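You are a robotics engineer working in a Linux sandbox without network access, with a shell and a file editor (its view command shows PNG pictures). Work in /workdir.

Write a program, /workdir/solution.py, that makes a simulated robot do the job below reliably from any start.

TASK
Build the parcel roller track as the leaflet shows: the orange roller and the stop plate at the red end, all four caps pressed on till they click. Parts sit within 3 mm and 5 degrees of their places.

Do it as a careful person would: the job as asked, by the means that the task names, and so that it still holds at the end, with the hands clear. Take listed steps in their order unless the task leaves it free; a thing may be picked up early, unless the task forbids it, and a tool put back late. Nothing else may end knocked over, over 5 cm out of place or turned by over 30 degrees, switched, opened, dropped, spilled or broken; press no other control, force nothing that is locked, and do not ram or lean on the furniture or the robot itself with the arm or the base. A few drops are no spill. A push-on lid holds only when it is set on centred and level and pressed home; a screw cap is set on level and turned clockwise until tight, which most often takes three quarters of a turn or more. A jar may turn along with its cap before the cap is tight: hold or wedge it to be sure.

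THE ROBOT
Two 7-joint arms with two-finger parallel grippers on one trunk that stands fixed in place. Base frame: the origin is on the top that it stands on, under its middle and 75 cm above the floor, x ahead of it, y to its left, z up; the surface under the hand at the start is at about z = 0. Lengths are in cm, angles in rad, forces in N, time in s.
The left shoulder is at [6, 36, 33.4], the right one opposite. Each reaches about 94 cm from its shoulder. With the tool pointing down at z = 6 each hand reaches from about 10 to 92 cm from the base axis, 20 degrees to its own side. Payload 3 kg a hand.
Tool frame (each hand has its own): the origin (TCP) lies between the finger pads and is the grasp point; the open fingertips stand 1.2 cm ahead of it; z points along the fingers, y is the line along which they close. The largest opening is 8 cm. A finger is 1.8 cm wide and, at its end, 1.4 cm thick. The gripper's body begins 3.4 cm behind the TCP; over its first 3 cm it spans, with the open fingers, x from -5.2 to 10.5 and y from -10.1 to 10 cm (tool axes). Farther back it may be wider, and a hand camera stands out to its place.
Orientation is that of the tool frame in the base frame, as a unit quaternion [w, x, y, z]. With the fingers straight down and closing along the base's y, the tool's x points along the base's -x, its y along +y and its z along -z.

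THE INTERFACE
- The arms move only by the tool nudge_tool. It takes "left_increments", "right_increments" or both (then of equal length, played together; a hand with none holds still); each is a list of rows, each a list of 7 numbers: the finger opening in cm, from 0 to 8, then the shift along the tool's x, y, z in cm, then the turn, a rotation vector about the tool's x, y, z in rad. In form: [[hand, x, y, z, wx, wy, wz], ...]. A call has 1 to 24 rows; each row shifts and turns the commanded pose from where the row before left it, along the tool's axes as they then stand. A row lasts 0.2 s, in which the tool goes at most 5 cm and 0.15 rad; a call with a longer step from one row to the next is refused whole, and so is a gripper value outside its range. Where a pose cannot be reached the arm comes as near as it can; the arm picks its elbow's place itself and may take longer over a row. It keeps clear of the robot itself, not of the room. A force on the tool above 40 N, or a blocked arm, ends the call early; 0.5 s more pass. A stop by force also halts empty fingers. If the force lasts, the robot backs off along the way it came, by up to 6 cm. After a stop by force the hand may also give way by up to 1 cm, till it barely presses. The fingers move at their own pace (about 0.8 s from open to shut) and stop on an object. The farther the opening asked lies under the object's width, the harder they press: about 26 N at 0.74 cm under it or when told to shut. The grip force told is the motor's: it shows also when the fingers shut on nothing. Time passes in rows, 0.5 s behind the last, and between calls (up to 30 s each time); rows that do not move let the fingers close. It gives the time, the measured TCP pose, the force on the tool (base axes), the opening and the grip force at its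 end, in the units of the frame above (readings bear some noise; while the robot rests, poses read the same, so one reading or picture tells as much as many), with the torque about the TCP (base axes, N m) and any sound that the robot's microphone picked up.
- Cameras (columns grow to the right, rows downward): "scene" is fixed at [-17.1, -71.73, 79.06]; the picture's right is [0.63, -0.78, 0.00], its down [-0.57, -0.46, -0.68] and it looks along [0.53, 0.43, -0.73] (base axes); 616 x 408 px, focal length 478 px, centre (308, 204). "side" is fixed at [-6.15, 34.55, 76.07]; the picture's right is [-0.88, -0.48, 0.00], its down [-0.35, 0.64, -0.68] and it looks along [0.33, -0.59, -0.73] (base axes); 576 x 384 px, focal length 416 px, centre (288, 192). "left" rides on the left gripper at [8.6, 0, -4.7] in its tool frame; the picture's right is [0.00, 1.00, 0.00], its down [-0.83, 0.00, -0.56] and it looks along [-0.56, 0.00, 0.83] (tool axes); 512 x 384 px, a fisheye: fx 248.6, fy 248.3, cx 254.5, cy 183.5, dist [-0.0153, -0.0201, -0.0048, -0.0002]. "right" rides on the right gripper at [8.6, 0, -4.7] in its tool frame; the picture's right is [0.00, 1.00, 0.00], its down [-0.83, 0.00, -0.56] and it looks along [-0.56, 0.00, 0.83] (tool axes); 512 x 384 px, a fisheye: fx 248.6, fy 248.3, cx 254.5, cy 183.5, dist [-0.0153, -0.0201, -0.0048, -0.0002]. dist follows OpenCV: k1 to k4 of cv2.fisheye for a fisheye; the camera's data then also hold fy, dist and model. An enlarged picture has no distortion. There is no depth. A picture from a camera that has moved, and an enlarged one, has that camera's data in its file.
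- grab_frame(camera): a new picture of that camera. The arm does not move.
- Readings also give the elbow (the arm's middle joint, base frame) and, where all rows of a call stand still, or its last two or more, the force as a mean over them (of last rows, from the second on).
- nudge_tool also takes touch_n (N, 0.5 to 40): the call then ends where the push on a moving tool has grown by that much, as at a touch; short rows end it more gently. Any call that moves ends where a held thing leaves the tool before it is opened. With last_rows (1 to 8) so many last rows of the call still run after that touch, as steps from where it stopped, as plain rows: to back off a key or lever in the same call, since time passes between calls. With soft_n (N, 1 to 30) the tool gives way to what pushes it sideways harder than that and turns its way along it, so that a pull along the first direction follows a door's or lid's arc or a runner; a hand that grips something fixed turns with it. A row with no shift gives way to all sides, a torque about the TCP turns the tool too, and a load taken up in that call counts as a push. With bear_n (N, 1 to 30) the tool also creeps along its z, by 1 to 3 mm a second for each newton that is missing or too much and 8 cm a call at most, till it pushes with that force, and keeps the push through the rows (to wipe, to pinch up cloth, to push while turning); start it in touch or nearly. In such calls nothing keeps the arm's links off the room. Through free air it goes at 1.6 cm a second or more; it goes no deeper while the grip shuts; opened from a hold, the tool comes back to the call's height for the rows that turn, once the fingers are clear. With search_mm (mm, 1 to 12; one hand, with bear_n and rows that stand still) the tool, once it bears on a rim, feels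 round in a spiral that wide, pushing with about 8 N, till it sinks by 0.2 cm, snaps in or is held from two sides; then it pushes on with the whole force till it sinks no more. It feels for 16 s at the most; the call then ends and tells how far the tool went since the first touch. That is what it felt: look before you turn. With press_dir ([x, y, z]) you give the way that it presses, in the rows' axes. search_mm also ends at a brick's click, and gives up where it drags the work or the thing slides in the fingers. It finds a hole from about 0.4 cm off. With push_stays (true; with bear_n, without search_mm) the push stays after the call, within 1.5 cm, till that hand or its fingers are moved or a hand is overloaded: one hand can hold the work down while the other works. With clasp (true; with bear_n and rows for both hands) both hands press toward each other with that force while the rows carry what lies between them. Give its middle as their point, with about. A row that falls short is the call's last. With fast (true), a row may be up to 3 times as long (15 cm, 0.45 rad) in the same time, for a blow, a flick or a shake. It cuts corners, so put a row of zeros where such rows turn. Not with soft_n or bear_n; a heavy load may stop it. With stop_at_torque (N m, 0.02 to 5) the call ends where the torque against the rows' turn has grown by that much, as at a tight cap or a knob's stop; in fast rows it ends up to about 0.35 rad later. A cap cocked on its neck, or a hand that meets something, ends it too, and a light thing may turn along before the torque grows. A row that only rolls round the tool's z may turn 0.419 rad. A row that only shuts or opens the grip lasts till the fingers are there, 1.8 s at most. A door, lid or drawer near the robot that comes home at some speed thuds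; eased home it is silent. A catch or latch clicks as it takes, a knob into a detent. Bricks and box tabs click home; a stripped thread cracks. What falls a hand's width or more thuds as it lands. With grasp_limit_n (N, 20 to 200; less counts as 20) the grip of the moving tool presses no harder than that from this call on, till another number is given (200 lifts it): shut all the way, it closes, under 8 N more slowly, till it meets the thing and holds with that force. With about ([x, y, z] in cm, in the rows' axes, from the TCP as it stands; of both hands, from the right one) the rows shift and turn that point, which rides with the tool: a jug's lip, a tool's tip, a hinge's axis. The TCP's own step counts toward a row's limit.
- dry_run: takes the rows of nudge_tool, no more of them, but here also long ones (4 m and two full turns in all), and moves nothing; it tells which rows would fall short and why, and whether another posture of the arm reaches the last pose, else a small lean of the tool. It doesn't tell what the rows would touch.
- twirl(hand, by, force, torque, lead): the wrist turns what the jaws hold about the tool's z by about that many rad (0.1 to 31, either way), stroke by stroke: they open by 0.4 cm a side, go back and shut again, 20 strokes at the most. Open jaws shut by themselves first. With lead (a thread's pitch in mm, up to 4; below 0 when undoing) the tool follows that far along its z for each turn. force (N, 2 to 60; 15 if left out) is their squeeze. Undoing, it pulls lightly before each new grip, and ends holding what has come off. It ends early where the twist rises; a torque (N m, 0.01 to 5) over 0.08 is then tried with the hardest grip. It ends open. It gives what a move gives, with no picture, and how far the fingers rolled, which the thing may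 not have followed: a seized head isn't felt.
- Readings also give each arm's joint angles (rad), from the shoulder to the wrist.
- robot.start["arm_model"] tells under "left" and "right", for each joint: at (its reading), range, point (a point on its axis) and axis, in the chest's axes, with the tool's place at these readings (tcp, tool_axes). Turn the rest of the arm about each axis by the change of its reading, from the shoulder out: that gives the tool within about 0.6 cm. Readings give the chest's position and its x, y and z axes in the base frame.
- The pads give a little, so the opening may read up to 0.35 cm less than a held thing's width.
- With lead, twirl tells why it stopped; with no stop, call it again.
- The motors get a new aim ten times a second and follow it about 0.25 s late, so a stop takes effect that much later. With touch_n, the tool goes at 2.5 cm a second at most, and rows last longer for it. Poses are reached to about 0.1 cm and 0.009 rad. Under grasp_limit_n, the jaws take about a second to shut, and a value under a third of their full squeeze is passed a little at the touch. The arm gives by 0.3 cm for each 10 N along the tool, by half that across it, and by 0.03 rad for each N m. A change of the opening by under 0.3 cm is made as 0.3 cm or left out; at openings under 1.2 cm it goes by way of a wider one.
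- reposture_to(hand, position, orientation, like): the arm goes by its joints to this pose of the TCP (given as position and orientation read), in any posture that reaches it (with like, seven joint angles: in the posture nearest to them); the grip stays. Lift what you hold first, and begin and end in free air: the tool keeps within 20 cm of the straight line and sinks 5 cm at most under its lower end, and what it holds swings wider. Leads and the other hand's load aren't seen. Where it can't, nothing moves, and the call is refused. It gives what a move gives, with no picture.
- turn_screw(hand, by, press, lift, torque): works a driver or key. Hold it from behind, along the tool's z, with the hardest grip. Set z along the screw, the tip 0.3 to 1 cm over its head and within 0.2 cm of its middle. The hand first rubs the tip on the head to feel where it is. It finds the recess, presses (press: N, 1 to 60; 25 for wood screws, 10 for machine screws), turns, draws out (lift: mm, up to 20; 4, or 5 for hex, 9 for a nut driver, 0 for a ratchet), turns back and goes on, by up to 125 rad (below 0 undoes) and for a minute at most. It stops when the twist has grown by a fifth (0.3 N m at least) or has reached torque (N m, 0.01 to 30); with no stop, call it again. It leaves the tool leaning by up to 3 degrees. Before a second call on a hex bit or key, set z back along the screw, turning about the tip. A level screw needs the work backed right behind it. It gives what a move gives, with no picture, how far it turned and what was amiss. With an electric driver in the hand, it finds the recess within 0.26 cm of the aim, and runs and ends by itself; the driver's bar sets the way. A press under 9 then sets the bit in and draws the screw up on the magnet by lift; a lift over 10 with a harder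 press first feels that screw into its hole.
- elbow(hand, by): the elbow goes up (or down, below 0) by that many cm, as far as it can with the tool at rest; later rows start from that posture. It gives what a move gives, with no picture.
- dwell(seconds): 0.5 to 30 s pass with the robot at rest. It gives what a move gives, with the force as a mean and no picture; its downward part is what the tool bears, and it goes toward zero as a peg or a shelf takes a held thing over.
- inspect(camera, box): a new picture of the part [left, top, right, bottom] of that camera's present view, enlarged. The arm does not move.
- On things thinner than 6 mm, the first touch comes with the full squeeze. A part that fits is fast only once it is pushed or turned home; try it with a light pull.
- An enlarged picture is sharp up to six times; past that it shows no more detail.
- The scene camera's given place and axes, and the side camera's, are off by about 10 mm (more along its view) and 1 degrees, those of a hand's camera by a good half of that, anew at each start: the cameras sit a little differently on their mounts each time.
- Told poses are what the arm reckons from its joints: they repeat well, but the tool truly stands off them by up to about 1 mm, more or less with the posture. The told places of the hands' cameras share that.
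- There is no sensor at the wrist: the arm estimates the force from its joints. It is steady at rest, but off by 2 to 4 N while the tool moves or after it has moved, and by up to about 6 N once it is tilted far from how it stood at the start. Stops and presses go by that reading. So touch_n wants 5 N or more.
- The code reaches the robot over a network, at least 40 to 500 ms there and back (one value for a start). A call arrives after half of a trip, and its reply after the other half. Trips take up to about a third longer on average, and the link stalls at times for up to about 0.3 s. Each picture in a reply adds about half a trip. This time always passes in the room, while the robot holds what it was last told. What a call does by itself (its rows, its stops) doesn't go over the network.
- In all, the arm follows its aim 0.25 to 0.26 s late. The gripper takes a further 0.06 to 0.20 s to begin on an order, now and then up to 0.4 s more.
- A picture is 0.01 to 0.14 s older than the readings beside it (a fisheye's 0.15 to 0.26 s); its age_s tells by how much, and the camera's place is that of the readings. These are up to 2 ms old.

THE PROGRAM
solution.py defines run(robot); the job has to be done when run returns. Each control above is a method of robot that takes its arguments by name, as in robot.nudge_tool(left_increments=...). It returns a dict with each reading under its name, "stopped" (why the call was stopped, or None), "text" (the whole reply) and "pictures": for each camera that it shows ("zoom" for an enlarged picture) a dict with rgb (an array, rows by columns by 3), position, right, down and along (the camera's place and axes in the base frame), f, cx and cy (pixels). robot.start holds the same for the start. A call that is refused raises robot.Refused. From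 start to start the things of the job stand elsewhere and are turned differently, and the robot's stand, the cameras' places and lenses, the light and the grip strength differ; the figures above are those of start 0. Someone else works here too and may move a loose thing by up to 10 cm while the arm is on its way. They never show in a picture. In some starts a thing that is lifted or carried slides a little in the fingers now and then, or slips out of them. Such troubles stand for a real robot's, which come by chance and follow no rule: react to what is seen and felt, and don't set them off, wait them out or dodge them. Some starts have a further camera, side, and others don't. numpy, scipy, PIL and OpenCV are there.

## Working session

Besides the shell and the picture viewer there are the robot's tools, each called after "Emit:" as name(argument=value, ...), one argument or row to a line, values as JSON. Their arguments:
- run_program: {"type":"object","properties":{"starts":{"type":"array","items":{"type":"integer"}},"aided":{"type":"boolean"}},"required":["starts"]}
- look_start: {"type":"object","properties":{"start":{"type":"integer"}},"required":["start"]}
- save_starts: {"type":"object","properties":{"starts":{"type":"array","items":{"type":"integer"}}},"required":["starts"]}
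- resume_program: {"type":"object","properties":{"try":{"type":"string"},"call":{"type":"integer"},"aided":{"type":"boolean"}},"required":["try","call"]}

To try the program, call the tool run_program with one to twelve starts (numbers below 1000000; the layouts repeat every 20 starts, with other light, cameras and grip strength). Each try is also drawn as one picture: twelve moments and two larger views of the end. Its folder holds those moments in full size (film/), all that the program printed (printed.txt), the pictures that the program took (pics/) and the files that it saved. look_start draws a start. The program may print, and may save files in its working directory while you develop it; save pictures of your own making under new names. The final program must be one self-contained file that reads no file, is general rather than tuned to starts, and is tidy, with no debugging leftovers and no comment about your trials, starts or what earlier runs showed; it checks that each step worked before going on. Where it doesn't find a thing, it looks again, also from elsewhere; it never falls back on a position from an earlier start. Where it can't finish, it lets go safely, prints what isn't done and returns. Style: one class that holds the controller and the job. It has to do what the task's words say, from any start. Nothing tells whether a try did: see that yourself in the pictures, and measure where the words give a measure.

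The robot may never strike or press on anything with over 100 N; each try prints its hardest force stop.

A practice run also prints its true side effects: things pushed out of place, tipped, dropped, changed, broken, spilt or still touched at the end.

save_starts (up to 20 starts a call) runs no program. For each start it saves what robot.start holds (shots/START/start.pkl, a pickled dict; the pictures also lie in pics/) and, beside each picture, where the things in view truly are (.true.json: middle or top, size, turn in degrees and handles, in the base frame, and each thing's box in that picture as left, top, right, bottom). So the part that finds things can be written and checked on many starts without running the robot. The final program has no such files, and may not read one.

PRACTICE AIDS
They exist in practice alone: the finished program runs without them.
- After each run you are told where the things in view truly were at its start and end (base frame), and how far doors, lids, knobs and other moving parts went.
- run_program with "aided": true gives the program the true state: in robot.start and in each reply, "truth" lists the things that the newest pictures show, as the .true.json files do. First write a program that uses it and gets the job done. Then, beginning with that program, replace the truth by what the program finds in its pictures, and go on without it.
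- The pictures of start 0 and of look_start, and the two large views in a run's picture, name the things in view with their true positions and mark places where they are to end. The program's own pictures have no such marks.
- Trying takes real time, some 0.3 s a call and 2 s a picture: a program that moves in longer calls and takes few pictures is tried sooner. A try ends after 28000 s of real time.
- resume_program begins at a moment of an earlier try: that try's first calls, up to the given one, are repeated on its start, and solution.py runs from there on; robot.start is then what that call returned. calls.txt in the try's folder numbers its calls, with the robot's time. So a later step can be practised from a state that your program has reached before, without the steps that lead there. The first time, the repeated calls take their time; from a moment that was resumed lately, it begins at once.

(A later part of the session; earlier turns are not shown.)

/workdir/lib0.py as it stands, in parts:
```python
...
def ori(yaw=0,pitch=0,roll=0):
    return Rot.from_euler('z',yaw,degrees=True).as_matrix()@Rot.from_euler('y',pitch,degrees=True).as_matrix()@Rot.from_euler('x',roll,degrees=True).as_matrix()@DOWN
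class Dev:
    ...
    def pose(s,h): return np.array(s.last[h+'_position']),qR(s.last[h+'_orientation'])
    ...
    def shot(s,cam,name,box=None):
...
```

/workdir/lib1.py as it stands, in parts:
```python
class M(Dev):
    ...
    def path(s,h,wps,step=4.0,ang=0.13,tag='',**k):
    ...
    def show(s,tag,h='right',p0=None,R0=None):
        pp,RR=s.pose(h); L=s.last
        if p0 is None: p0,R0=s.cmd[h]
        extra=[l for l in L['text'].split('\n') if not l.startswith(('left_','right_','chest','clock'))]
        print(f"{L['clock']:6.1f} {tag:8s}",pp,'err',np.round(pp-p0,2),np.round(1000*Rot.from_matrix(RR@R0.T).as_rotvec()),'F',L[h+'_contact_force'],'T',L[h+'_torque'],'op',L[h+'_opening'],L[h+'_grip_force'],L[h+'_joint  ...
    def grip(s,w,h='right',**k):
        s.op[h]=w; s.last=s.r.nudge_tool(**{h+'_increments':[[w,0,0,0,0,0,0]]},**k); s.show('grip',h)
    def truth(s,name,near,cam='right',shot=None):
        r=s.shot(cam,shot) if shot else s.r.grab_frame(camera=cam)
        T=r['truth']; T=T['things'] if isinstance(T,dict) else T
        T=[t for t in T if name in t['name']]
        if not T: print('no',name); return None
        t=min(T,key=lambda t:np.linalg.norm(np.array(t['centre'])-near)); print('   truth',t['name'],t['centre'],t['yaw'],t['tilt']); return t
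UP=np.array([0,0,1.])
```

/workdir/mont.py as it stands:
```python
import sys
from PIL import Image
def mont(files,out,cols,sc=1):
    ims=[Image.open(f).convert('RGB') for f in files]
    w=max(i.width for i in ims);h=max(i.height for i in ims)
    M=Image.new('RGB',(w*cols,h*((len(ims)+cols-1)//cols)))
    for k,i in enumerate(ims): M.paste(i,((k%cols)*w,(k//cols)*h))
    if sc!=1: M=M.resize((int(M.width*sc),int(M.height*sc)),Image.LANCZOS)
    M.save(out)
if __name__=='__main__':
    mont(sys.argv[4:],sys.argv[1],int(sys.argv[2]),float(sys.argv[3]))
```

```bash
cd /workdir; grep -v '^shot' runs/008_start0/printed.txt | sed 's/\["right joints allow[^"]*"/[/' | cut -c1-260 | head -60; cd runs/008_start0; python3 ../../mont.py ../../v/a.png 4 1 rail1_pre.png rail1_held0.png rail1_held.png rail1_heldz.png rail2_held.png rail2_heldz.png roll1_held.png roll1_heldz.png roll4_pre.png roll4_done.png rail1_side.png rail2_side.png
```

```text
   4.0          [24.98 59.95 34.99] err [-0.02 -0.05 -0.01] [-4.  0.  0.] F [0.0, 0.6, -0.2] T [0.15, -0.02, 0.04] op 8.01 0.1 [-0.201, -0.967, -0.583, 2.7, -0.478, 1.353, 0.34] ["left joints allow a turn about the tool's z of: [4.538, -3.142]"]
   5.8          [ 33.93 -24.01  24.05] err [-0.07 -0.01  0.05] [-5.  1.  4.] F [-0.3, 0.1, 0.5] T [-0.12, -0.2, 0.07] op 8.01 0.1 [0.129, -0.253, 0.171, 2.566, 0.197, 1.408, 0.19] []
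   8.2 hover    [31.29 -4.05  9.15] err [-0.01 -0.05  0.05] [3. 3. 3.] F [0.6, 1.0, 0.0] T [-0.3, -0.07, 0.14] op 3.63 0.1 [0.363, 0.316, 0.382, 2.386, 0.356, 0.956, 0.471] []
   truth slotted rail [29.8, -4.0, 2.0] 0.0 0
  11.4 down     [31.28 -4.07  3.09] err [-0.02 -0.07 -0.01] [3. 0. 3.] F [0.3, -0.7, 0.9] T [-0.18, -0.04, 0.11] op 3.63 0.0 [0.387, 0.482, 0.356, 2.356, 0.325, 0.822, 0.457] []
  12.6 grip     [31.29 -4.06  3.1 ] err [-0.01 -0.06  0.  ] [ 3. -2.  3.] F [0.4, -0.4, 1.2] T [-0.15, -0.02, 0.08] op 1.41 25.9 [0.387, 0.482, 0.356, 2.356, 0.326, 0.82, 0.457] []
  19.1 carry    [ 17.75 -22.6   10.9 ] err [ 0.05 -0.1   0.1 ] [-3.  1. -0.] F [-0.2, -0.8, -3.1] T [0.11, -0.18, -0.11] op 1.41 26.2 [1.674, -0.312, -0.695, 3.032, -0.578, 1.014, -0.037] []
   truth slotted rail [17.8, -24.0, 9.8] 90.0 0
  23.5 insert   [ 17.73 -22.58   3.96] err [ 0.03 -0.08  0.86] [-1.  0.  0.] F [-0.5, 0.2, -3.4] T [-0.09, -0.14, 0.07] op 1.41 26.3 [1.731, 0.129, -0.656, 3.005, -0.368, 0.609, -0.148] [, "stopped in row 16 (right hand): the force on the tool changed by as mu
  24.6 grip     [ 17.64 -22.48   3.97] err [-0.09  0.1   0.01] [0. 0. 0.] F [-0.1, -0.5, -1.1] T [-0.05, -0.11, 0.1] op 3.0 0.0 [1.733, 0.129, -0.653, 3.005, -0.363, 0.611, -0.148] []
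  26.2 up       [ 27.96 -19.92  15.97] err [-0.04  0.08 -0.03] [ 0.  4. -1.] F [-0.7, -0.6, 0.0] T [-0.03, -0.12, -0.02] op 3.0 0.0 [1.576, -0.286, -0.752, 2.793, -0.611, 1.171, -0.257] []
   truth slotted rail [17.7, -24.0, 2.8] 90.0 0
  30.0 hover    [31.3   1.33  9.16] err [0.   0.13 0.06] [ 4.  3. -1.] F [-0.4, 0.5, 0.0] T [-0.24, -0.25, 0.09] op 3.6 0.1 [1.504, 0.483, -0.689, 2.218, 0.798, 1.194, 0.251] []
   truth slotted rail [29.8, 1.2, 2.0] 0.0 0
  33.2 down     [31.22  1.3   3.13] err [-0.08  0.1   0.03] [3. 3. 1.] F [0.7, 1.7, -0.3] T [-0.33, 0.03, 0.25] op 3.6 0.0 [1.452, 0.637, -0.613, 2.176, 0.908, 1.14, 0.161] []
  34.4 grip     [31.22  1.29  3.14] err [-0.08  0.09  0.04] [3. 3. 1.] F [0.5, 1.7, -0.1] T [-0.32, -0.04, 0.31] op 1.41 26.5 [1.454, 0.637, -0.613, 2.176, 0.908, 1.141, 0.161] []
  39.2 carry    [ 29.48 -22.46  10.86] err [-0.02  0.04  0.06] [2. 3. 0.] F [-0.5, -0.6, -2.7] T [0.09, -0.23, 0.09] op 1.41 26.6 [1.557, -0.089, -0.836, 2.831, -0.646, 0.93, -0.298] []
   truth slotted rail [29.5, -23.8, 9.7] 90.0 0
  41.2 insert   [ 29.44 -22.42   9.97] err [-0.06  0.08  6.87] [0. 4. 0.] F [-1.4, -1.1, -3.8] T [-0.23, -0.16, 0.07] op 1.41 26.0 [1.559, -0.042, -0.833, 2.831, -0.623, 0.887, -0.305] [, "stopped in row 4 (right hand): the force on the tool changed by as much
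  42.2 grip     [ 29.44 -22.41   9.98] err [0.   0.01 0.01] [ 0. -3.  1.] F [-1.2, -0.3, -1.5] T [-0.17, -0.16, 0.07] op 3.0 0.0 [1.557, -0.042, -0.833, 2.829, -0.623, 0.887, -0.305] []
  43.4 up       [ 28.   -19.97  16.06] err [0.   0.03 0.06] [ 6. -4.  1.] F [1.1, -0.7, 0.1] T [-0.02, -0.14, -0.05] op 3.0 0.0 [1.548, -0.293, -0.726, 2.8, -0.618, 1.164, -0.255] []
   truth slotted rail [29.3, -24.0, 2.8] 90.0 0
  47.2 hover    [ 23.31 -51.99   9.47] err [-0.09  0.11 -0.03] [-1. -6. -4.] F [0.5, 0.5, -1.2] T [-0.28, 0.1, 0.03] op 4.5 0.1 [0.635, -0.449, -1.403, 2.902, -0.894, 1.019, 0.099] []
   truth orange brake roller [22.4, -52.1, 2.1] -90.0 90
  51.3 down     [ 22.41 -52.04   2.49] err [ 0.01  0.06 -0.01] [-1. -4. -4.] F [1.5, -1.0, 0.7] T [-0.07, -0.04, 0.15] op 4.5 0.1 [0.374, 0.309, -0.85, 2.944, 0.01, 0.422, -0.511] []
  52.6 grip     [ 22.42 -52.03   2.5 ] err [0.02 0.07 0.  ] [-1. -6. -4.] F [1.5, -1.0, 0.7] T [-0.09, -0.04, 0.17] op 2.4 26.5 [0.372, 0.309, -0.85, 2.944, 0.01, 0.421, -0.511] []
  57.4 carry    [ 23.59 -32.51   6.32] err [-0.01  0.09  0.02] [-0. -6. -2.] F [-0.3, -1.9, -0.6] T [0.08, -0.11, 0.07] op 2.4 25.9 [2.058, 0.984, -1.414, 2.958, 1.232, 1.314, -0.702] []
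   truth orange brake roller [23.6, -32.5, 5.9] -90.0 90
  59.8 insert   [ 23.59 -32.52   3.69] err [-0.01  0.08  0.69] [-0. -6. -2.] F [1.7, 0.5, -0.6] T [-0.19, 0.18, 0.01] op 2.4 26.2 [1.957, 0.976, -1.269, 2.925, 1.319, 1.257, -0.735] [, "stopped in row 7 (right hand): the force on the tool changed by as much as
  61.1 grip     [ 23.58 -32.52   3.69] err [-0.01  0.    0.  ] [-2.  0.  0.] F [1.8, 0.6, 0.0] T [-0.19, 0.17, 0.03] op 2.91 0.1 [1.957, 0.976, -1.269, 2.927, 1.321, 1.257, -0.735] []
  62.9 up       [ 27.63 -32.62  11.28] err [ 0.03 -0.02 -0.02] [-0.  4.  6.] F [0.4, -0.9, -0.8] T [-0.07, 0.09, 0.06] op 2.91 0.0 [2.028, 1.011, -1.614, 2.864, 1.011, 1.415, -0.677] []
   truth orange brake roller [23.6, -32.5, 3.3] -90.0 90
  64.9 hover    [ 23.43 -45.64   9.5 ] err [ 0.03 -0.04  0.  ] [-1.  2.  4.] F [0.6, 0.1, 0.2] T [-0.19, 0.0, 0.19] op 4.5 0.0 [1.625, 0.967, -1.525, 2.964, 0.977, 1.164, -1.049] []
   truth blue roller [22.4, -45.6, 2.1] -90.0 90
  68.5 down     [ 22.41 -45.59   2.51] err [0.01 0.01 0.01] [-1.  2.  4.] F [0.5, 0.8, -0.5] T [-0.25, 0.01, 0.25] op 4.5 0.1 [1.354, 0.922, -1.131, 2.913, 1.225, 0.967, -1.127] []
  69.6 grip     [ 22.41 -45.58   2.51] err [0.01 0.02 0.01] [-1.  2.  4.] F [0.5, 0.8, -0.6] T [-0.24, 0.02, 0.26] op 2.4 26.6 [1.354, 0.92, -1.131, 2.913, 1.225, 0.967, -1.127] []
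  72.6 carry    [ 23.57 -28.3    6.32] err [-0.03  0.    0.02] [1. 2. 4.] F [0.1, 0.9, -0.4] T [-0.16, -0.12, 0.18] op 2.4 26.0 [2.161, 0.923, -1.428, 2.929, 1.225, 1.307, -0.567] []
   truth blue roller [23.6, -28.3, 5.9] -90.0 90
  75.1 insert   [ 23.57 -28.28   3.71] err [-0.03  0.02  0.71] [-1.  4.  4.] F [0.7, 0.5, -0.1] T [0.0, 0.09, 0.1] op 2.4 26.2 [2.059, 0.929, -1.281, 2.897, 1.316, 1.264, -0.606] [, "stopped in row 7 (right hand): the force on the tool changed by as much as wa
  76.7 grip     [ 23.56 -28.28   3.71] err [-0.01  0.    0.  ] [ 0. -2.  0.] F [0.6, 0.5, 0.2] T [-0.06, 0.07, 0.1] op 2.91 0.0 [2.059, 0.929, -1.281, 2.897, 1.316, 1.264, -0.606] []
  78.5 up       [ 27.61 -28.42  11.33] err [ 0.01 -0.12  0.03] [ 1. -4. -4.] F [-0.9, -0.9, -1.4] T [0.04, -0.05, 0.09] op 2.91 0.1 [2.145, 0.958, -1.632, 2.847, 1.026, 1.412, -0.539] []
   truth blue roller [23.5, -28.3, 3.3] -90.0 90
  80.9 hover    [ 38.06 -45.7    9.42] err [-0.14 -0.1  -0.08] [-1.  2. -4.] F [-0.5, -0.7, -0.4] T [-0.04, 0.02, 0.18] op 4.5 0.1 [1.267, 0.92, -1.368, 2.538, 0.838, 1.213, -0.883] []
   truth blue roller [37.2, -45.6, 2.1] -90.0 90
  84.6 down     [ 37.11 -45.66   2.47] err [-0.09 -0.06 -0.03] [-1. -2. -4.] F [1.3, -0.2, 0.2] T [-0.09, 0.08, 0.12] op 4.5 0.1 [1.124, 0.97, -1.133, 2.52, 0.99, 1.082, -0.927] []
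  85.6 grip     [ 37.1  -45.61   2.46] err [-0.1  -0.01 -0.04] [ 1. -2. -4.] F [1.7, 2.6, 0.3] T [-0.27, 0.12, 0.1] op 2.4 25.7 [1.126, 0.97, -1.133, 2.522, 0.99, 1.082, -0.927] []
  89.2 carry    [ 23.58 -24.08   6.28] err [-0.02 -0.08 -0.02] [ 1. -2. -4.] F [0.7, -0.1, -2.2] T [-0.13, 0.03, 0.09] op 2.4 26.2 [2.241, 0.874, -1.428, 2.889, 1.239, 1.295, -0.438] []
   truth blue roller [23.7, -24.1, 5.9] -90.0 90
  91.7 insert   [ 23.6  -24.08   3.65] err [ 0.   -0.08  0.65] [-1.  0. -4.] F [0.5, -1.0, 0.5] T [0.01, 0.04, 0.0] op 2.4 25.5 [2.131, 0.876, -1.281, 2.859, 1.318, 1.248, -0.478] [, "stopped in row 7 (right hand): the force on the tool changed by as much as w
  93.2 grip     [ 23.6  -24.09   3.64] err [ 0.   -0.01 -0.01] [0. 0. 0.] F [0.2, -1.6, 0.4] T [-0.08, -0.03, 0.01] op 2.91 0.0 [2.131, 0.876, -1.281, 2.859, 1.318, 1.248, -0.478] []
  95.0 up       [ 27.65 -23.99  11.29] err [ 0.05  0.01 -0.01] [ 1. -2.  4.] F [0.7, 0.0, -0.3] T [-0.11, 0.06, 0.08] op 2.91 0.1 [2.229, 0.888, -1.625, 2.808, 1.033, 1.389, -0.41] []
   truth blue roller [23.7, -24.1, 3.3] -90.0 90
  98.1 hover    [ 38.28 -52.07   9.41] err [ 0.08  0.03 -0.09] [2. 2. 1.] F [-0.6, -0.1, -0.1] T [-0.09, 0.01, 0.08] op 4.5 0.1 [1.042, 0.84, -1.311, 2.491, 0.714, 1.105, -0.932] []
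   truth blue roller [37.2, -52.1, 2.1] -90.0 90
 101.7 down     [ 37.21 -52.02   2.45] err [ 0.01  0.08 -0.05] [ 0. -2.  2.] F [-0.6, -0.2, 0.1] T [-0.23, -0.08, 0.05] op 4.5 0.1 [0.887, 0.906, -1.077, 2.477, 0.857, 0.969, -0.979] []
 103.0 grip     [ 37.21 -52.01   2.45] err [ 0.01  0.09 -0.05] [ 0. -2.  2.] F [-0.6, -0.1, 0.1] T [-0.21, -0.08, 0.02] op 2.4 25.9 [0.888, 0.906, -1.077, 2.477, 0.859, 0.969, -0.979] []
 107.2 carry    [ 23.57 -19.59   6.35] err [-0.03  0.11  0.05] [ 1. -2.  4.] F [-0.5, 0.4, -0.3] T [-0.12, -0.02, 0.0] op 2.4 26.1 [2.292, 0.806, -1.414, 2.831, 1.225, 1.26, -0.316] []
   truth blue roller [23.6, -19.6, 6.0] -90.0 90
 109.7 insert   [ 23.6  -19.59   3.62] err [0.   0.11 0.62] [ 1. -2.  4.] F [1.3, -1.2, 0.9] T [-0.02, 0.14, 0.15] op 2.4 26.0 [2.175, 0.819, -1.264, 2.8, 1.304, 1.216, -0.361] [, "stopped in row 7 (right hand): the force on the tool changed by as much as was 
 111.0 grip     [ 23.6  -19.6    3.61] err [ 0.   -0.01 -0.01] [0. 0. 0.] F [0.2, -1.3, -0.3] T [0.0, 0.04, 0.08] op 2.91 0.2 [2.175, 0.819, -1.264, 2.8, 1.304, 1.216, -0.361] []
```

View /workdir/v/a.png

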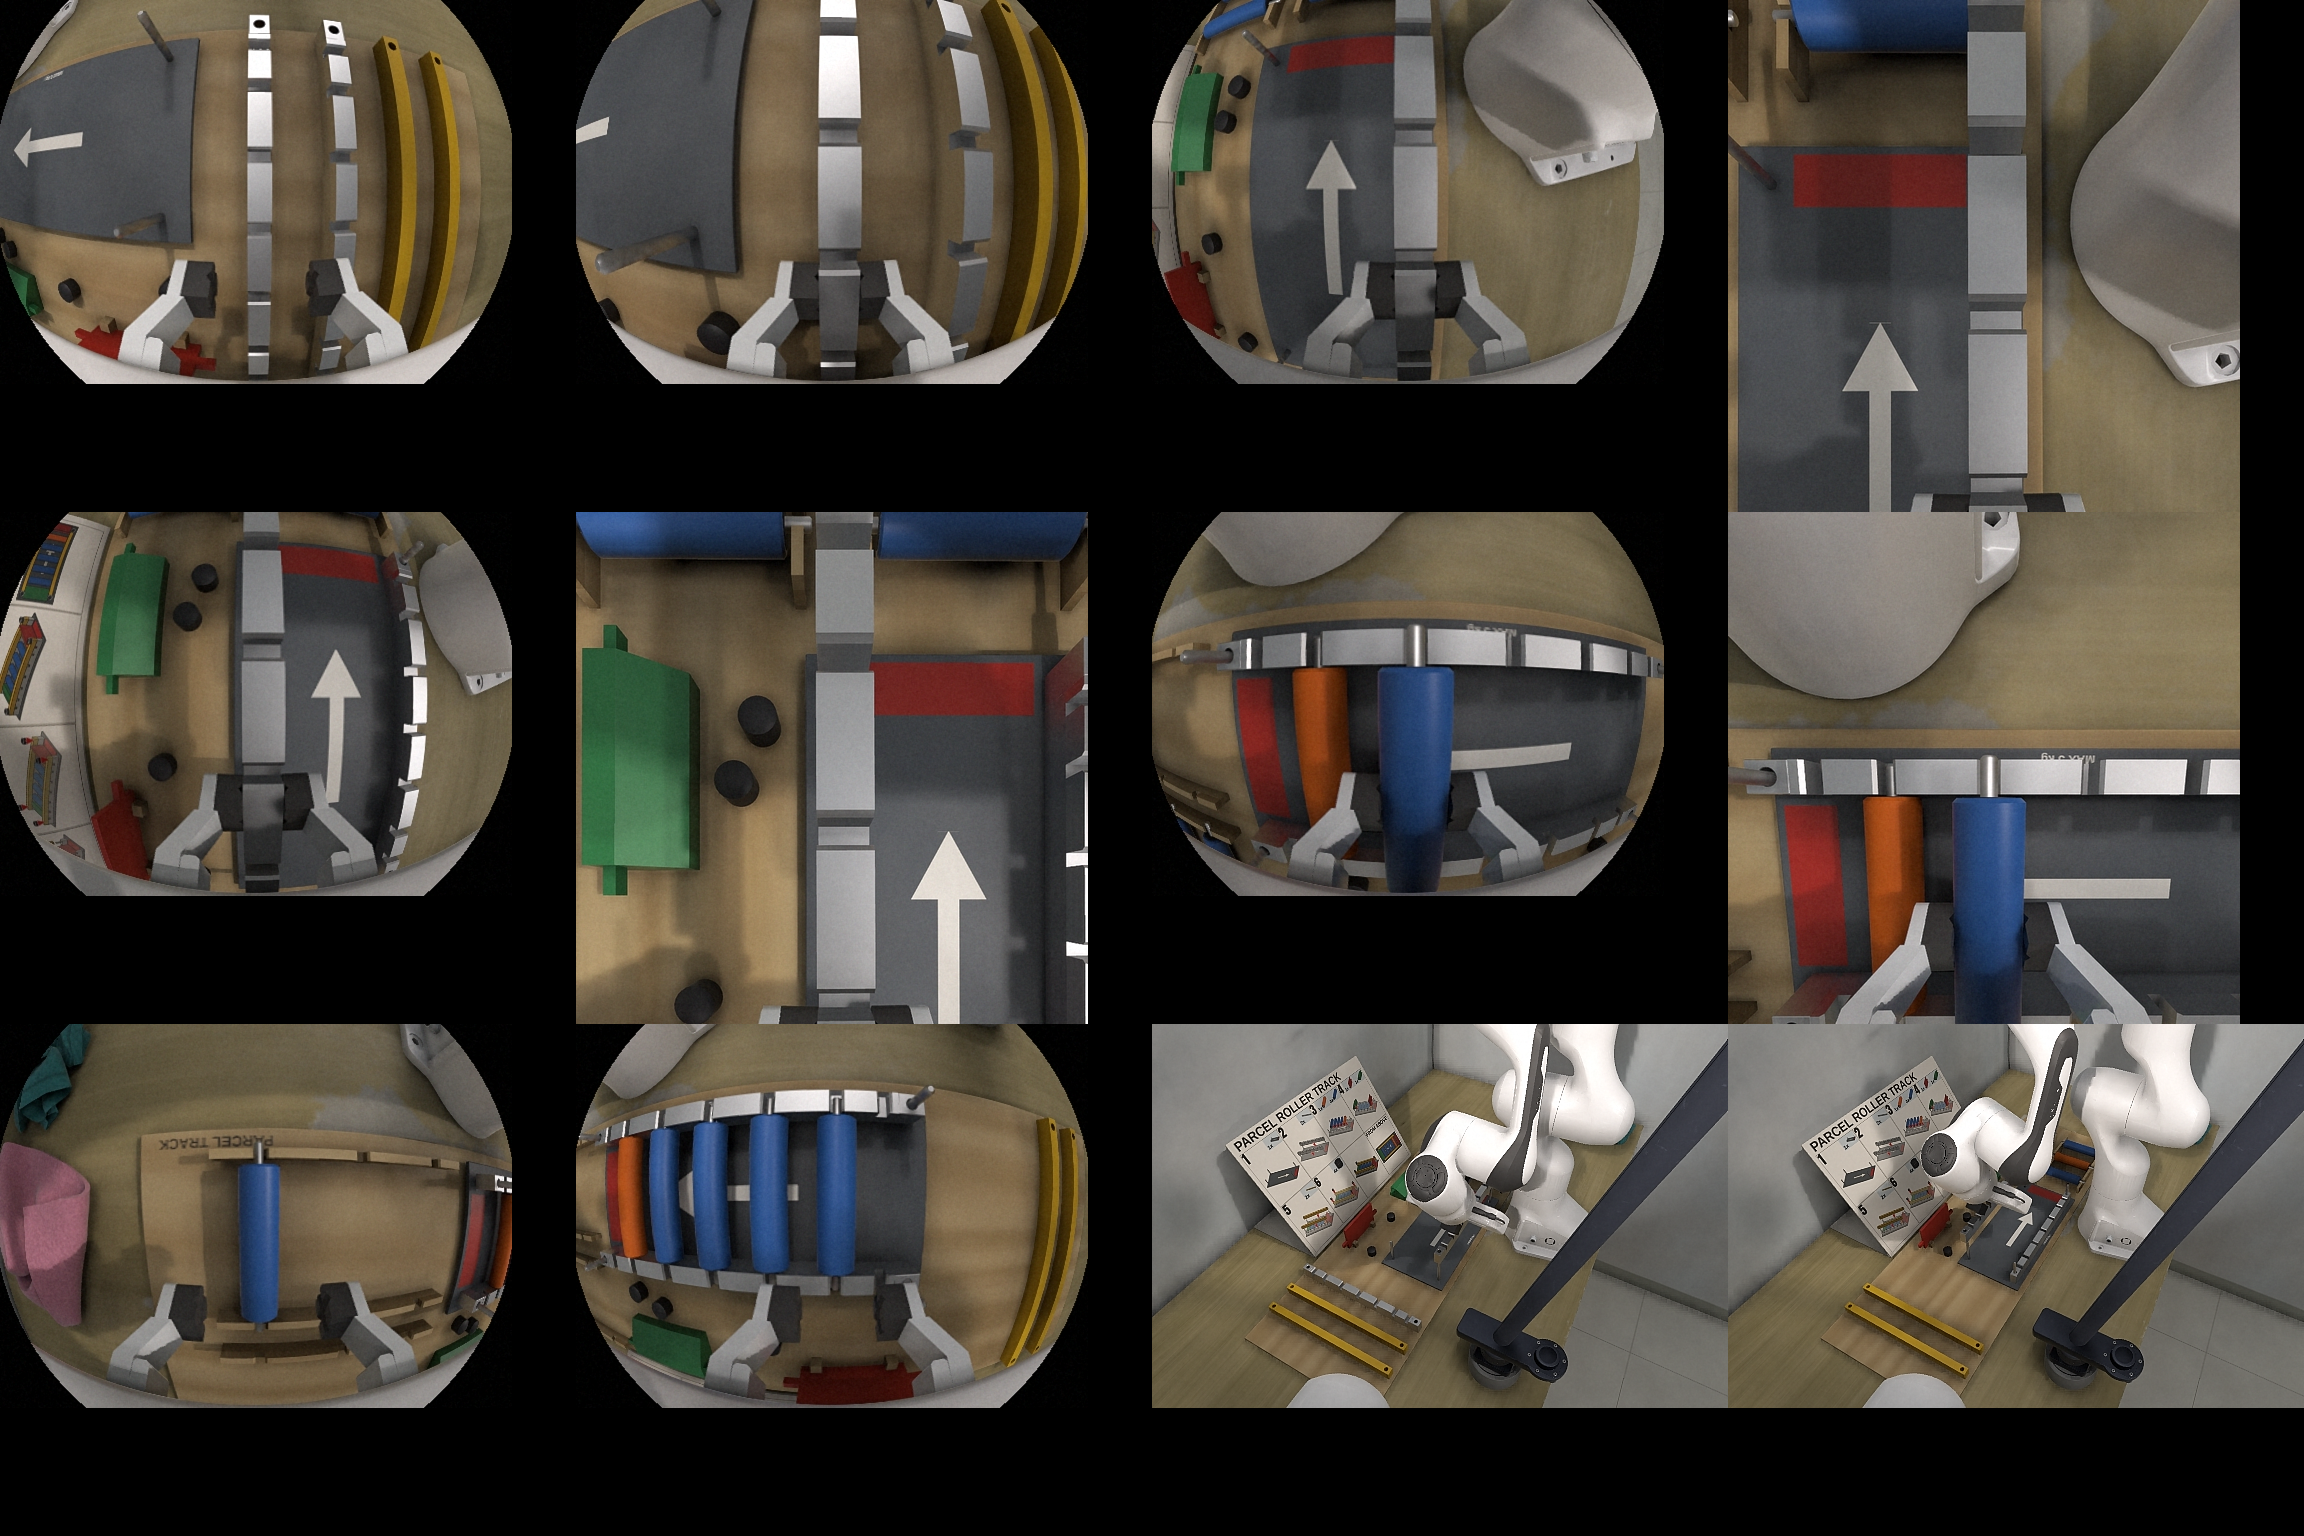

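```bash
cd /workdir && cat > m2.py <<'EOF'
def run(robot):
    np.set_printoptions(precision=2,suppress=True,linewidth=250)
    d=M(robot); h='right'
    R=ori(90,0,-7); P=np.array([39.2,-33,2.95]); d.op[h]=5.6
    d.path(h,[([34,-28,16],ori(45,15)),(P+[0,0,8],R)],tag='hover')
    d.truth('ramp',P,shot='ramp_pre')
    d.path(h,[(P+[0,0,3],R),(P,R)],step=1,touch_n=8,tag='down')
    d.grip(0); d.truth('ramp',P,shot='ramp_held0')
    R2=ori(0,0,-7); Q=np.array([23.6,-12.4+1.1,9])
    d.path(h,[(P+[0,0,10],R),([26,-16,13],R2),(Q,R2)],step=3,tag='carry')
    t=d.truth('ramp',Q,shot='ramp_held'); d.shot(h,'ramp_heldz',[96,0,416,320])
    Q[:2]+=np.array([23.6,-11.3])-t['centre'][:2]
    d.path(h,[(Q,R2),(Q*[1,1,0]+[0,0,4],R2)],step=.5,touch_n=7,tag='insert')
    d.truth('ramp',Q,shot='ramp_low')
    d.grip(4.7)
    d.path(h,[(Q,R2),([28,-13,14],ori(0,25))],step=2,tag='up'); d.truth('ramp',Q,shot='ramp_done')
    R=ori(90,28,-5); P=np.array([40.3,-13.5,6.7]); d.op[h]=2.4
    d.path(h,[([36,-13.5,15],R),(P+[0,0,5],R)],tag='hover')
    d.truth('stop',P,shot='stop_pre')
    d.path(h,[(P,R)],step=1,touch_n=8,tag='down')
    d.grip(0); d.truth('stop',P,shot='stop_held0')
    R2=ori(0,28); Q=np.array([23.6,-35.6,11.2])
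    d.path(h,[(P+[0,0,8.5],R),([29,-26,15.2],R2),([27,-35.6,15.2],R2),(Q+[0,0,1],R2),(Q,R2)],step=3,tag='carry')
    t=d.truth('stop',Q,shot='stop_held'); d.shot(h,'stop_heldz',[96,0,416,320])
    Q[:2]+=np.array([23.6,-35.6])-t['centre'][:2]
    d.path(h,[(Q,R2),(Q*[1,1,0]+[0,0,6.5],R2)],step=.5,touch_n=7,tag='insert')
    d.grip(1.6)
    d.path(h,[(Q,R2),([28,-33,14],R2)],step=2,tag='up'); d.truth('stop',Q,shot='stop_done')
    def bar(name,y,ztop,px,zseat,tag):
        R=ori(0,35); P=np.array([29.8+1.5,y,ztop-0.3]); d.op[h]=3.6
        d.path(h,[(P+[2,0,13],R),(P+[0,0,6],R)],tag='hover')
        d.truth(name,P,shot=tag+'_pre')
        d.path(h,[(P,R)],step=1,touch_n=8,tag='down')
        d.grip(0)
        R2=ori(90,35); hz=P[2]-0.6
        Q=np.array([px,-24+1.5,7.6+0.7+hz])
        d.path(h,[(P*[1,1,0]+[0,0,12.5],R),([27,-20,12.5],R2),(Q+[0,0,0.7],R2),(Q,R2)],step=3,tag='carry')
        t=d.truth(name,Q,shot=tag+'_held')
        d.shot(h,tag+'_heldz',[126,0,382,256])
        Q[:2]+=np.array([px,-24])-t['centre'][:2]
        d.path(h,[(Q,R2),(Q*[1,1,0]+[0,0,zseat+hz-0.6],R2)],step=0.5,touch_n=10,tag='insert')
        d.grip(3)
        d.path(h,[(Q+[0,2,0],R2),([28,-20,16],R2)],tag='up')
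        d.truth(name,Q,shot=tag+'_done')
    bar('bar',6.4,2.8,17.7,4.2,'bar1')
    bar('bar',11.6,2.8,29.45,4.2,'bar2')
    for i,(P,Q,pit) in enumerate([((34.8,-10),(29.45,-10.55),25),((36.8,-21),(17.7,-10.55),25),((34.8,-32.5),(29.45,-37.45),25),((33.6,-35.8),(17.7,-37.45),48)]):
        R=ori(0,pit); P=np.array([*P,2.45]); d.op[h]=3.0; tag='cap%d'%i
        d.path(h,[(P+[-1,0,12],R),(P+[0,0,7],R)],tag='hover')
        d.truth('cap',P,shot=tag+'_pre')
        d.path(h,[(P+[0,0,2],R),(P,R)],step=1,touch_n=8,tag='down')
        d.grip(0)
        pin=np.array(Q); Q=np.array([*Q,10.0])
        d.path(h,[(P+[0,0,9],R),(Q+[2,0,1.5],R),(Q,R)],step=3,tag='carry')
        t=d.truth('cap',Q,shot=tag+'_held'); d.shot(h,tag+'_heldz',[176,190,336,350])
        Q[:2]+=pin-t['centre'][:2]
        d.path(h,[(Q,R),(Q*[1,1,0]+[0,0,7.6],R)],step=0.3,touch_n=7,tag='insert')
        d.truth('cap',Q,shot=tag+'_touch')
        d.last=robot.nudge_tool(right_increments=[[0,0,0,0,0,0,0]]*8,bear_n=28,press_dir=[float(x) for x in R.T@-UP]); d.show('press'); d.cmd[h]=d.pose(h)
        d.truth('cap',Q,shot=tag+'_press')
        d.grip(2.8)
        d.path(h,[(Q+[1,0,0],R),(Q+[4,0,4],R)],step=2,tag='up')
        d.truth('cap',Q,shot=tag+'_done')
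    d.path(h,[([34,-24,24],ori(0,34))])
    d.shot(h,'final')
EOF
cat lib0.py lib1.py m2.py > solution.py
```

```text
(no output)
```

Emit:
resume_program(
  try="runs/008_start0",
  call=83,
  aided=true,
)

```text
start 0: the program ran to its end; ended at 309 s after 109 calls; force stops 2, the hardest at 43 N; side effects: none; picture: runs/009_start0/film.png
truly, at the start (base frame, cm): slotted rail middle [29.8, -4.0, 2.0], turned 0.0 degrees; yellow guide bar middle [29.8, 6.4, 1.7], turned 0.0 degrees; slotted rail middle [29.8, 1.2, 2.0], turned 0.0 degrees; yellow guide bar middle [29.8, 11.6, 1.7], turned 0.0 degrees; blue roller middle [22.4, -45.6, 2.1], turned -90.0 degrees; blue roller middle [22.4, -58.6, 2.1], turned -90.0 degrees; blue roller middle [37.2, -45.6, 2.1], turned -90.0 degrees; blue roller middle [37.2, -52.1, 2.1], turned -90.0 degrees; orange brake roller middle [22.4, -52.1, 2.1], turned -90.0 degrees; red stop plate middle [40.3, -13.5, 3.9], turned 0.0 degrees; green ramp middle [39.2, -33.0, 2.2], turned 0.0 degrees; push cap middle [34.8, -10.0, 1.5], turned -90.0 degrees; push cap middle [36.8, -21.0, 1.5], turned 55.0 degrees; push cap middle [34.8, -32.5, 1.5], turned -90.0 degrees; push cap middle [33.6, -35.8, 1.5], turned 94.0 degrees; track leaflet middle [55.2, -24.0, 13.3], turned -90.0 degrees
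truly, at the end (base frame, cm): slotted rail middle [19.8, -22.0, 2.8], turned 95.0 degrees; yellow guide bar middle [19.9, -22.1, 5.3], turned 95.0 degrees; slotted rail middle [31.5, -20.9, 2.8], turned 95.0 degrees; yellow guide bar middle [27.1, -16.2, 5.2], turned 88.0 degrees; blue roller middle [26.0, -25.7, 3.3], turned -85.0 degrees; blue roller middle [25.0, -12.8, 3.3], turned -85.0 degrees; blue roller middle [25.7, -21.4, 3.3], turned -85.0 degrees; blue roller middle [25.2, -17.1, 3.3], turned -85.0 degrees; orange brake roller middle [26.4, -30.0, 3.3], turned -85.0 degrees; red stop plate middle [26.8, -33.0, 4.5], turned -85.0 degrees; green ramp middle [38.7, -33.1, 2.2], turned 0.0 degrees; push cap middle [23.5, -5.2, 1.6], turned 176.0 degrees; push cap middle [18.5, -8.3, 7.9], turned 56.0 degrees; push cap middle [35.2, -32.1, 1.5], turned -126.0 degrees; push cap middle [35.6, -35.3, 1.5], turned 61.0 degrees; track leaflet middle [55.2, -24.0, 13.3], turned -90.0 degrees
t at 43 N']
 286.9 carry    [ 18.09 -37.51  10.36] err [ 0.39 -0.06  0.36] [  8. -34.  -6.] F [0.2, -0.6, 26.8] T [0.26, -1.87, 0.17] op 0.0 20.3 [-1.161, -0.449, 1.337, 3.023, 0.452, 1.157, -0.426] ["right joints allow a turn about the tool's z of: [0.524, 0.0]", 'stops so far: 2, the hardest at 43 N']
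shot cap3_held (384, 512, 3) 248.6 None
   truth push cap [33.7, -35.8, 1.5] 99.0 0
shot cap3_heldz (512, 512, 3) 620.1 None
 300.4 insert   [ 18.08 -37.53  10.14] err [16.38  1.57  2.54] [ 14. -61.  -4.] F [1.1, 0.0, -0.6] T [-0.11, 0.15, 0.02] op 0.0 20.5 [-1.131, -0.454, 1.311, 3.039, 0.469, 1.133, -0.436] ["right joints allow a turn about the tool's z of: [2.967, -3.142]", 'stops so far: 2, the hardest at 43 N', "stopped in row 8 (right hand): the force on the tool changed by as much as was asked; the commanded pose now lies on the row's line, as far along as the tool got"]
shot cap3_touch (384, 512, 3) 248.6 None
   truth push cap [17.7, -10.2, 7.9] 51.0 30
 302.8 press    [ 18.86 -37.57   8.32] err [ 0.78 -0.04 -1.82] [-1.  4. -2.] F [9.9, -1.6, 22.1] T [-0.19, 0.01, 0.07] op 0.0 20.7 [-1.361, -0.316, 1.489, 3.011, 0.377, 1.018, -0.354] ["right joints allow a turn about the tool's z of: [1.222, -0.698]", 'stops so far: 2, the hardest at 43 N']
shot cap3_press (384, 512, 3) 248.6 None
   truth push cap [17.7, -10.2, 7.9] 51.0 31
 305.1 grip     [ 18.8  -37.8    8.33] err [-0.06 -0.23  0.01] [-7.  3.  3.] F [-0.9, -9.9, 0.0] T [-0.24, -0.09, 0.25] op 2.58 0.0 [-1.361, -0.319, 1.485, 3.012, 0.37, 1.016, -0.353] ["right joints allow a turn about the tool's z of: [1.222, -0.698]", 'stops so far: 2, the hardest at 43 N']
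 305.9 up       [ 18.13 -37.72   8.24] err [12.43  1.38 -5.76] [  9. -61.  -9.] F [7.8, -5.7, 2.2] T [-0.23, -0.01, -0.01] op 2.67 0.0 [-1.332, -0.377, 1.497, 3.03, 0.457, 1.03, -0.414] ["right hand out of reach, approached as far as the arm can: row 1 (row 1: the arm would meet the robot's body; short by 1.4 cm and 0.0 rad)", "right joints allow a turn about the tool's z of: [0.524, 0.0]", 'stops so far: 2, the hardest at 43 N']
shot cap3_done (384, 512, 3) 248.6 None
   truth push cap [33.7, -35.8, 1.5] 99.0 0
 308.5          [ 45.62 -22.77  19.78] err [11.62  1.23 -4.22] [  9. -47.  -5.] F [-0.2, -1.8, -0.2] T [0.05, -0.09, -0.04] op 2.79 0.1 [-1.604, -0.452, 1.808, 2.231, 0.504, 1.428, -0.131] ["right joints allow a turn about the tool's z of: [2.618, -3.665]", 'stops so far: 2, the hardest at 43 N']
shot final (384, 512, 3) 248.6 None
```

```bash
cd /workdir; cat > pr.sh <<'EOF'
#!/bin/bash
grep -v '^shot' $1/printed.txt | sed -E 's/"right joints allow[^"]*"//; s/the commanded pose now lies.*got//; s/the force on the tool changed by as much as was asked/TOUCH/; s/ T \[[^]]*\]//; s/\[(-?[0-9.]+, ){6}-?[0-9.]+\]//; s/.stops so far[^]]*N.//' | cut -c1-${2:-230}
EOF
chmod +x pr.sh; ./pr.sh runs/009_start0 | head -100; cd runs/009_start0; python3 ../../mont.py ../../v/a.png 4 1 ramp_pre.png ramp_held0.png ramp_held.png ramp_done.png stop_pre.png stop_held.png bar1_held.png bar2_held.png cap0_pre.png cap0_held.png cap1_held.png cap1_heldz.png
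```

```text
 134.5 hover    [ 39.24 -33.02  10.89] err [ 0.04 -0.02 -0.06] [-2.  8.  3.] F [-1.4, -2.1, -1.8] op 5.61 0.0  []
   truth green ramp [39.2, -33.0, 2.2] 0.0 0
 139.0 down     [ 39.09 -33.     3.98] err [-0.11  0.    1.03] [-3. 12. -0.] F [-2.0, 0.4, 3.1] op 5.61 0.4  [, "stopped in row 8 (right hand): TOUCH; "]
 140.2 grip     [ 39.23 -33.06   4.26] err [ 0.14 -0.06  0.28] [3. 3. 3.] F [-0.4, -0.8, -0.6] op 2.88 0.1  [, (the readings are from after the stop); the commanded pose is now the measured one']
   truth green ramp [38.6, -33.1, 2.2] 0.0 0
 145.2 carry    [ 23.71 -11.4    9.4 ] err [ 0.11 -0.1   0.4 ] [ 0. -8.  4.] F [0.1, -1.1, -1.2] op 0.0 21.3  [, ]
   truth green ramp [38.6, -33.1, 2.2] 0.0 0
 163.0 insert   [ 8.82 10.47  4.35] err [ 0.22 -0.03  0.35] [ 2. -8.  4.] F [0.0, 0.2, 0.1] op 0.0 20.8  [, ]
   truth green ramp [38.6, -33.1, 2.2] 0.0 0
 164.4 grip     [ 8.83 10.46  4.35] err [ 0.23 -0.04  0.35] [ 2. -8.  4.] F [0.0, 0.2, 0.1] op 4.65 0.0  [, ]
 168.8 up       [ 28.35 -13.02  14.37] err [ 0.35 -0.02  0.37] [ 6. -5.  7.] F [-0.4, -1.7, -1.5] op 4.65 0.0  [, ]
   truth green ramp [38.6, -33.1, 2.2] 0.0 0
 172.6 hover    [ 40.66 -13.46  12.11] err [0.36 0.04 0.41] [ 1. -1.  3.] F [-0.6, -1.9, 0.0] op 2.34 0.0  [, ]
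   truth red stop plate [40.3, -13.5, 3.9] 0.0 0
 175.4 down     [ 40.57 -13.46   7.14] err [0.27 0.04 0.44] [ 1. -4.  1.] F [-1.2, -1.4, 0.9] op 2.34 0.0  [, ]
 176.7 grip     [ 40.42 -13.44   7.05] err [0.12 0.06 0.35] [ 3.  5. -2.] F [-4.8, -1.2, 1.2] op 0.6 26.2  [, ]
   truth red stop plate [40.4, -13.5, 3.9] 0.0 1
 183.2 carry    [ 23.93 -35.59  11.43] err [0.33 0.01 0.23] [ 3. -6.  5.] F [-0.1, -1.1, -1.1] op 0.54 26.2  [, ]
   truth red stop plate [23.8, -35.5, 8.3] -90.0 1
 186.4 insert   [ 23.78 -35.65   7.62] err [0.38 0.05 1.12] [ 1. -4.  4.] F [-1.0, 0.0, -1.3] op 0.54 26.2  [, , "stopped in row 11 (right hand): TOUCH; "]
 187.4 grip     [ 23.77 -35.64   7.62] err [-0.01  0.01  0.  ] [0. 0. 2.] F [-1.0, 0.0, -1.2] op 1.65 0.1  [, ]
 189.2 up       [ 27.98 -33.1   14.05] err [-0.02 -0.1   0.05] [ 2.  4. -0.] F [-1.7, 0.7, -0.5] op 1.65 0.0  [, ]
   truth red stop plate [23.7, -35.6, 4.5] -90.0 0
 192.4 hover    [31.29  6.4   8.62] err [-0.01  0.    0.12] [ 3. -2.  1.] F [0.1, -0.5, -0.2] op 3.63 0.1  [, ]
   truth yellow guide bar [29.8, 6.4, 1.7] 0.0 0
 195.7 down     [31.32  6.4   2.66] err [0.02 0.   0.16] [ 3. -3.  1.] F [-0.6, -0.9, 0.6] op 3.63 0.0  [, ]
 196.9 grip     [31.32  6.4   2.65] err [0.02 0.   0.15] [ 3. -3.  1.] F [-0.5, -0.9, 0.7] op 1.38 25.7  [, ]
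 201.9 carry    [ 17.72 -22.51  10.27] err [ 0.02 -0.01  0.07] [ 3.  1. -2.] F [1.1, 0.8, -1.3] op 1.38 25.6  [, ]
   truth yellow guide bar [17.7, -24.0, 9.3] 90.0 0
 205.2 insert   [ 17.73 -22.52   6.24] err [ 0.03 -0.02  0.74] [ 0. -2. -1.] F [0.0, -0.1, -0.7] op 1.41 26.2  [, , "stopped in row 11 (right hand): TOUCH; "]
 206.2 grip     [ 17.73 -22.53   6.24] err [ 0.   -0.01  0.  ] [0. 0. 0.] F [0.2, 0.2, -0.5] op 3.0 0.0  [, ]
 207.8 up       [ 28.05 -20.04  16.01] err [ 0.05 -0.04  0.01] [ 3.  4. -3.] F [-0.5, -0.5, -1.3] op 3.0 0.0  [, ]
   truth yellow guide bar [17.7, -24.0, 5.3] 90.0 0
 211.6 hover    [31.25 11.57  8.6 ] err [-0.05 -0.03  0.1 ] [ 2.  0. -1.] F [0.2, 0.5, 0.2] op 3.6 0.1  [, ]
   truth yellow guide bar [29.8, 11.6, 1.7] 0.0 0
 214.8 down     [31.26 11.61  2.57] err [-0.04  0.01  0.07] [ 2.  0. -1.] F [-0.3, 0.6, -0.7] op 3.6 0.0  [, ]
 216.1 grip     [31.26 11.61  2.56] err [-0.04  0.01  0.06] [ 2.  0. -1.] F [0.0, 0.9, -0.5] op 1.41 26.0  [, ]
 220.7 carry    [ 29.47 -22.55  10.17] err [ 0.02 -0.05 -0.03] [ 2. -0. -1.] F [-0.1, -0.4, 0.0] op 1.41 26.4  [, ]
   truth yellow guide bar [29.5, -23.9, 9.3] 90.0 0
 223.1 insert   [ 29.34 -22.48   8.37] err [-0.06  0.12  2.87] [-6.  1. -2.] F [-2.6, 1.4, -0.2] op 1.41 26.2  [, , "stopped in row 7 (right hand): TOUCH; "]
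 224.1 grip     [ 29.37 -22.64   8.39] err [ 0.03 -0.16  0.02] [8. 5. 3.] F [-1.0, -0.8, -0.3] op 3.0 0.1  [, ]
 225.3 up       [ 27.98 -20.23  15.99] err [-0.02 -0.23 -0.01] [ 9. -1.  2.] F [0.4, -1.0, -1.2] op 3.0 0.0  [, ]
   truth yellow guide bar [29.3, -23.9, 7.7] 90.0 5
 229.1 hover    [ 34.83 -10.16   9.53] err [ 0.03 -0.16  0.08] [10.  3.  6.] F [0.0, -0.9, 0.4] op 3.0 0.1  [, ]
   truth push cap [34.8, -10.0, 1.5] -90.0 0
 232.7 down     [ 34.75 -10.14   2.5 ] err [-0.05 -0.14  0.05] [10. -1.  6.] F [0.1, 0.8, 1.0] op 3.0 0.1  [, ]
 234.2 grip     [ 34.74 -10.13   2.5 ] err [-0.06 -0.13  0.05] [11. -1.  2.] F [0.4, 0.6, 0.5] op 1.92 25.9  [, ]
 236.0 carry    [ 29.36 -10.8   10.12] err [-0.09 -0.25  0.12] [11. -1.  2.] F [0.1, -0.7, -0.3] op 1.92 25.5  [, ]
   truth push cap [29.4, -10.8, 9.1] -90.0 0
 238.1 insert   [ 29.52 -10.5    9.47] err [ 0.02 -0.2   1.87] [11. -1.  2.] F [-0.9, -1.5, -0.6] op 1.92 26.0  [, , "stopped in row 6 (right hand): TOUCH; "]
   truth push cap [29.6, -10.5, 8.4] -90.0 1
 240.6 press    [ 29.68 -10.46   8.97] err [ 0.16  0.04 -0.5 ] [-13.  -0.  -1.] F [-0.7, -3.2, 29.3] op 1.95 26.1  [, ]
   truth push cap [29.7, -10.5, 8.2] -90.0 11
 242.8 grip     [ 29.67 -10.44   9.01] err [-0.01  0.02  0.04] [-3. -2.  3.] F [-0.5, 2.2, 0.9] op 2.82 0.1  [, ]
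 244.2 up       [ 33.24 -10.39  13.15] err [-0.26 -0.09 -0.85] [11.  1.  4.] F [-0.2, -0.1, -0.9] op 2.85 0.2  [, ]
   truth push cap [29.5, -10.5, 8.2] -89.0 7
 246.0 hover    [ 36.57 -21.03   8.49] err [-0.23 -0.03 -0.96] [9. 5. 4.] F [0.8, 0.3, 1.8] op 2.85 0.0  [, ]
   truth push cap [36.8, -21.0, 1.5] 55.0 0
 249.7 down     [ 36.55 -21.     2.1 ] err [-0.25  0.   -0.35] [2. 5. 2.] F [-0.8, 0.4, 0.5] op 3.12 0.5  [, , "stopped in row 7 (right hand): TOUCH; "]
 250.8 grip     [ 36.55 -20.9    2.11] err [0.   0.1  0.01] [ 7. -8.  3.] F [-0.2, 0.7, -1.5] op 1.92 26.2  [, ]
 253.8 carry    [ 17.66 -10.67  10.04] err [-0.04 -0.12  0.04] [10. -3. -0.] F [0.4, 0.1, -0.6] op 1.92 26.6  [, ]
   truth push cap [17.9, -10.7, 9.4] 56.0 0
 256.1 insert   [ 17.44 -10.43   9.  ] err [-0.06 -0.03  1.4 ] [ 9. -1.  2.] F [0.1, 0.3, 3.9] op 1.92 25.4  [, , "stopped in row 7 (right hand): TOUCH; "]
   truth push cap [17.7, -10.4, 8.4] 56.0 0
 258.5 press    [ 17.61 -10.34   8.62] err [ 0.17  0.09 -0.38] [-2. -2. -2.] F [-2.5, -3.9, 28.3] op 1.95 26.7  [, ]
   truth push cap [17.8, -10.4, 8.3] 59.0 1
 260.6 grip     [ 17.62 -10.34   8.61] err [ 0.01  0.   -0.01] [2. 2. 2.] F [-0.3, -0.3, -0.8] op 2.85 0.0  [, ]
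 262.1 up       [ 21.32 -10.48  13.36] err [-0.18 -0.08 -0.64] [4. 3. 1.] F [0.1, -0.4, -0.7] op 2.85 0.0  [, ]
   truth push cap [17.7, -10.2, 7.9] 52.0 30
 264.7 hover    [ 34.68 -32.6    8.72] err [-0.12 -0.1  -0.73] [2. 3. 2.] F [0.2, -0.5, -0.2] op 2.85 0.1  [, ]
   truth push cap [34.5, -32.5, 1.5] -88.0 0
 267.9 down     [ 34.61 -32.58   3.48] err [-0.19 -0.08  1.03] [ 0. -3.  0.] F [0.2, 0.4, 2.3] op 3.09 0.2  [, , "stopped in row 6 (right hand): TOUCH; "]
 269.0 grip     [ 34.63 -32.58   3.52] err [0.02 0.   0.04] [0. 0. 0.] F [0.8, -0.2, 2.2] op 0.0 20.1  [, ]
 270.8 carry    [ 30.12 -37.5   10.94] err [ 0.67 -0.05  0.94] [-2. -1.  0.] F [7.1, 3.8, 31.4] op 0.0 19.9  [, ]
   truth push cap [33.7, -35.8, 1.5] 99.0 0
 272.4 insert   [ 29.98 -37.52  10.93] err [4.78 1.58 3.33] [-4. -3.  1.] F [0.4, 0.1, 0.9] op 0.0 20.2  [, , "stopped in row 3 (right hand): TOUCH; "]
   truth push cap [33.7, -35.8, 1.5] 99.0 0
 274.8 press    [ 30.36 -37.49  10.82] err [ 0.38  0.03 -0.11] [-3.  6.  3.] F [-1.0, 0.3, 26.4] op 0.0 19.8  [, ]
   truth push cap [33.7, -35.8, 1.5] 99.0 0
 277.0 grip     [ 30.37 -37.5   10.86] err [ 0.01 -0.01  0.04] [0. 0. 0.] F [-0.7, 1.0, -0.8] op 2.79 0.1  [, ]
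 278.1 up       [ 29.22 -37.74  10.71] err [ 0.02  1.36 -3.29] [18. -7. -4.] F [-0.8, 1.2, -0.9] op 3.06 1.2  [, (the readings are from after the stop); the commanded pose is now the measured one']
   truth push cap [33.7, -35.8, 1.5] 99.0 0
 280.1 hover    [ 33.44 -35.76   9.35] err [-0.16  0.04 -0.1 ] [-4.  9.  6.] F [0.2, -0.7, -0.2] op 3.09 0.0  [, ]
   truth push cap [33.7, -35.8, 1.5] 99.0 0
 283.2 down     [ 33.52 -35.76   4.55] err [-0.08  0.04  2.1 ] [-2.  0.  5.] F [0.7, -0.5, 0.9] op 3.09 0.1  [, , "stopped in row 6 (right hand): TOUCH; "]
 284.5 grip     [ 33.52 -35.76   4.56] err [0.   0.   0.01] [0. 0. 0.] F [0.4, -0.8, 0.0] op 0.0 20.3  [, ]
 286.9 carry    [ 18.09 -37.51  10.36] err [ 0.39 -0.06  0.36] [  8. -34.  -6.] F [0.2, -0.6, 26.8] op 0.0 20.3  [, ]
   truth push cap [33.7, -35.8, 1.5] 99.0 0
 300.4 insert   [ 18.08 -37.53  10.14] err [16.38  1.57  2.54] [ 14. -61.  -4.] F [1.1, 0.0, -0.6] op 0.0 20.5  [, , "stopped in row 8 (right hand): TOUCH; "]
   truth push cap [17.7, -10.2, 7.9] 51.0 30
 302.8 press    [ 18.86 -37.57   8.32] err [ 0.78 -0.04 -1.82] [-1.  4. -2.] F [9.9, -1.6, 22.1] op 0.0 20.7  [, ]
   truth push cap [17.7, -10.2, 7.9] 51.0 31
 305.1 grip     [ 18.8  -37.8    8.33] err [-0.06 -0.23  0.01] [-7.  3.  3.] F [-0.9, -9.9, 0.0] op 2.58 0.0  [, ]
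 305.9 up       [ 18.13 -37.72   8.24] err [12.43  1.38 -5.76] [  9. -61.  -9.] F [7.8, -5.7, 2.2] op 2.67 0.0  ["right hand out of reach, approached as far as the arm can: row 1 (row 1: the arm would meet the robot's body; short 
   truth push cap [33.7, -35.8, 1.5] 99.0 0
 308.5          [ 45.62 -22.77  19.78] err [11.62  1.23 -4.22] [  9. -47.  -5.] F [-0.2, -1.8, -0.2] op 2.79 0.1  [, ]
```

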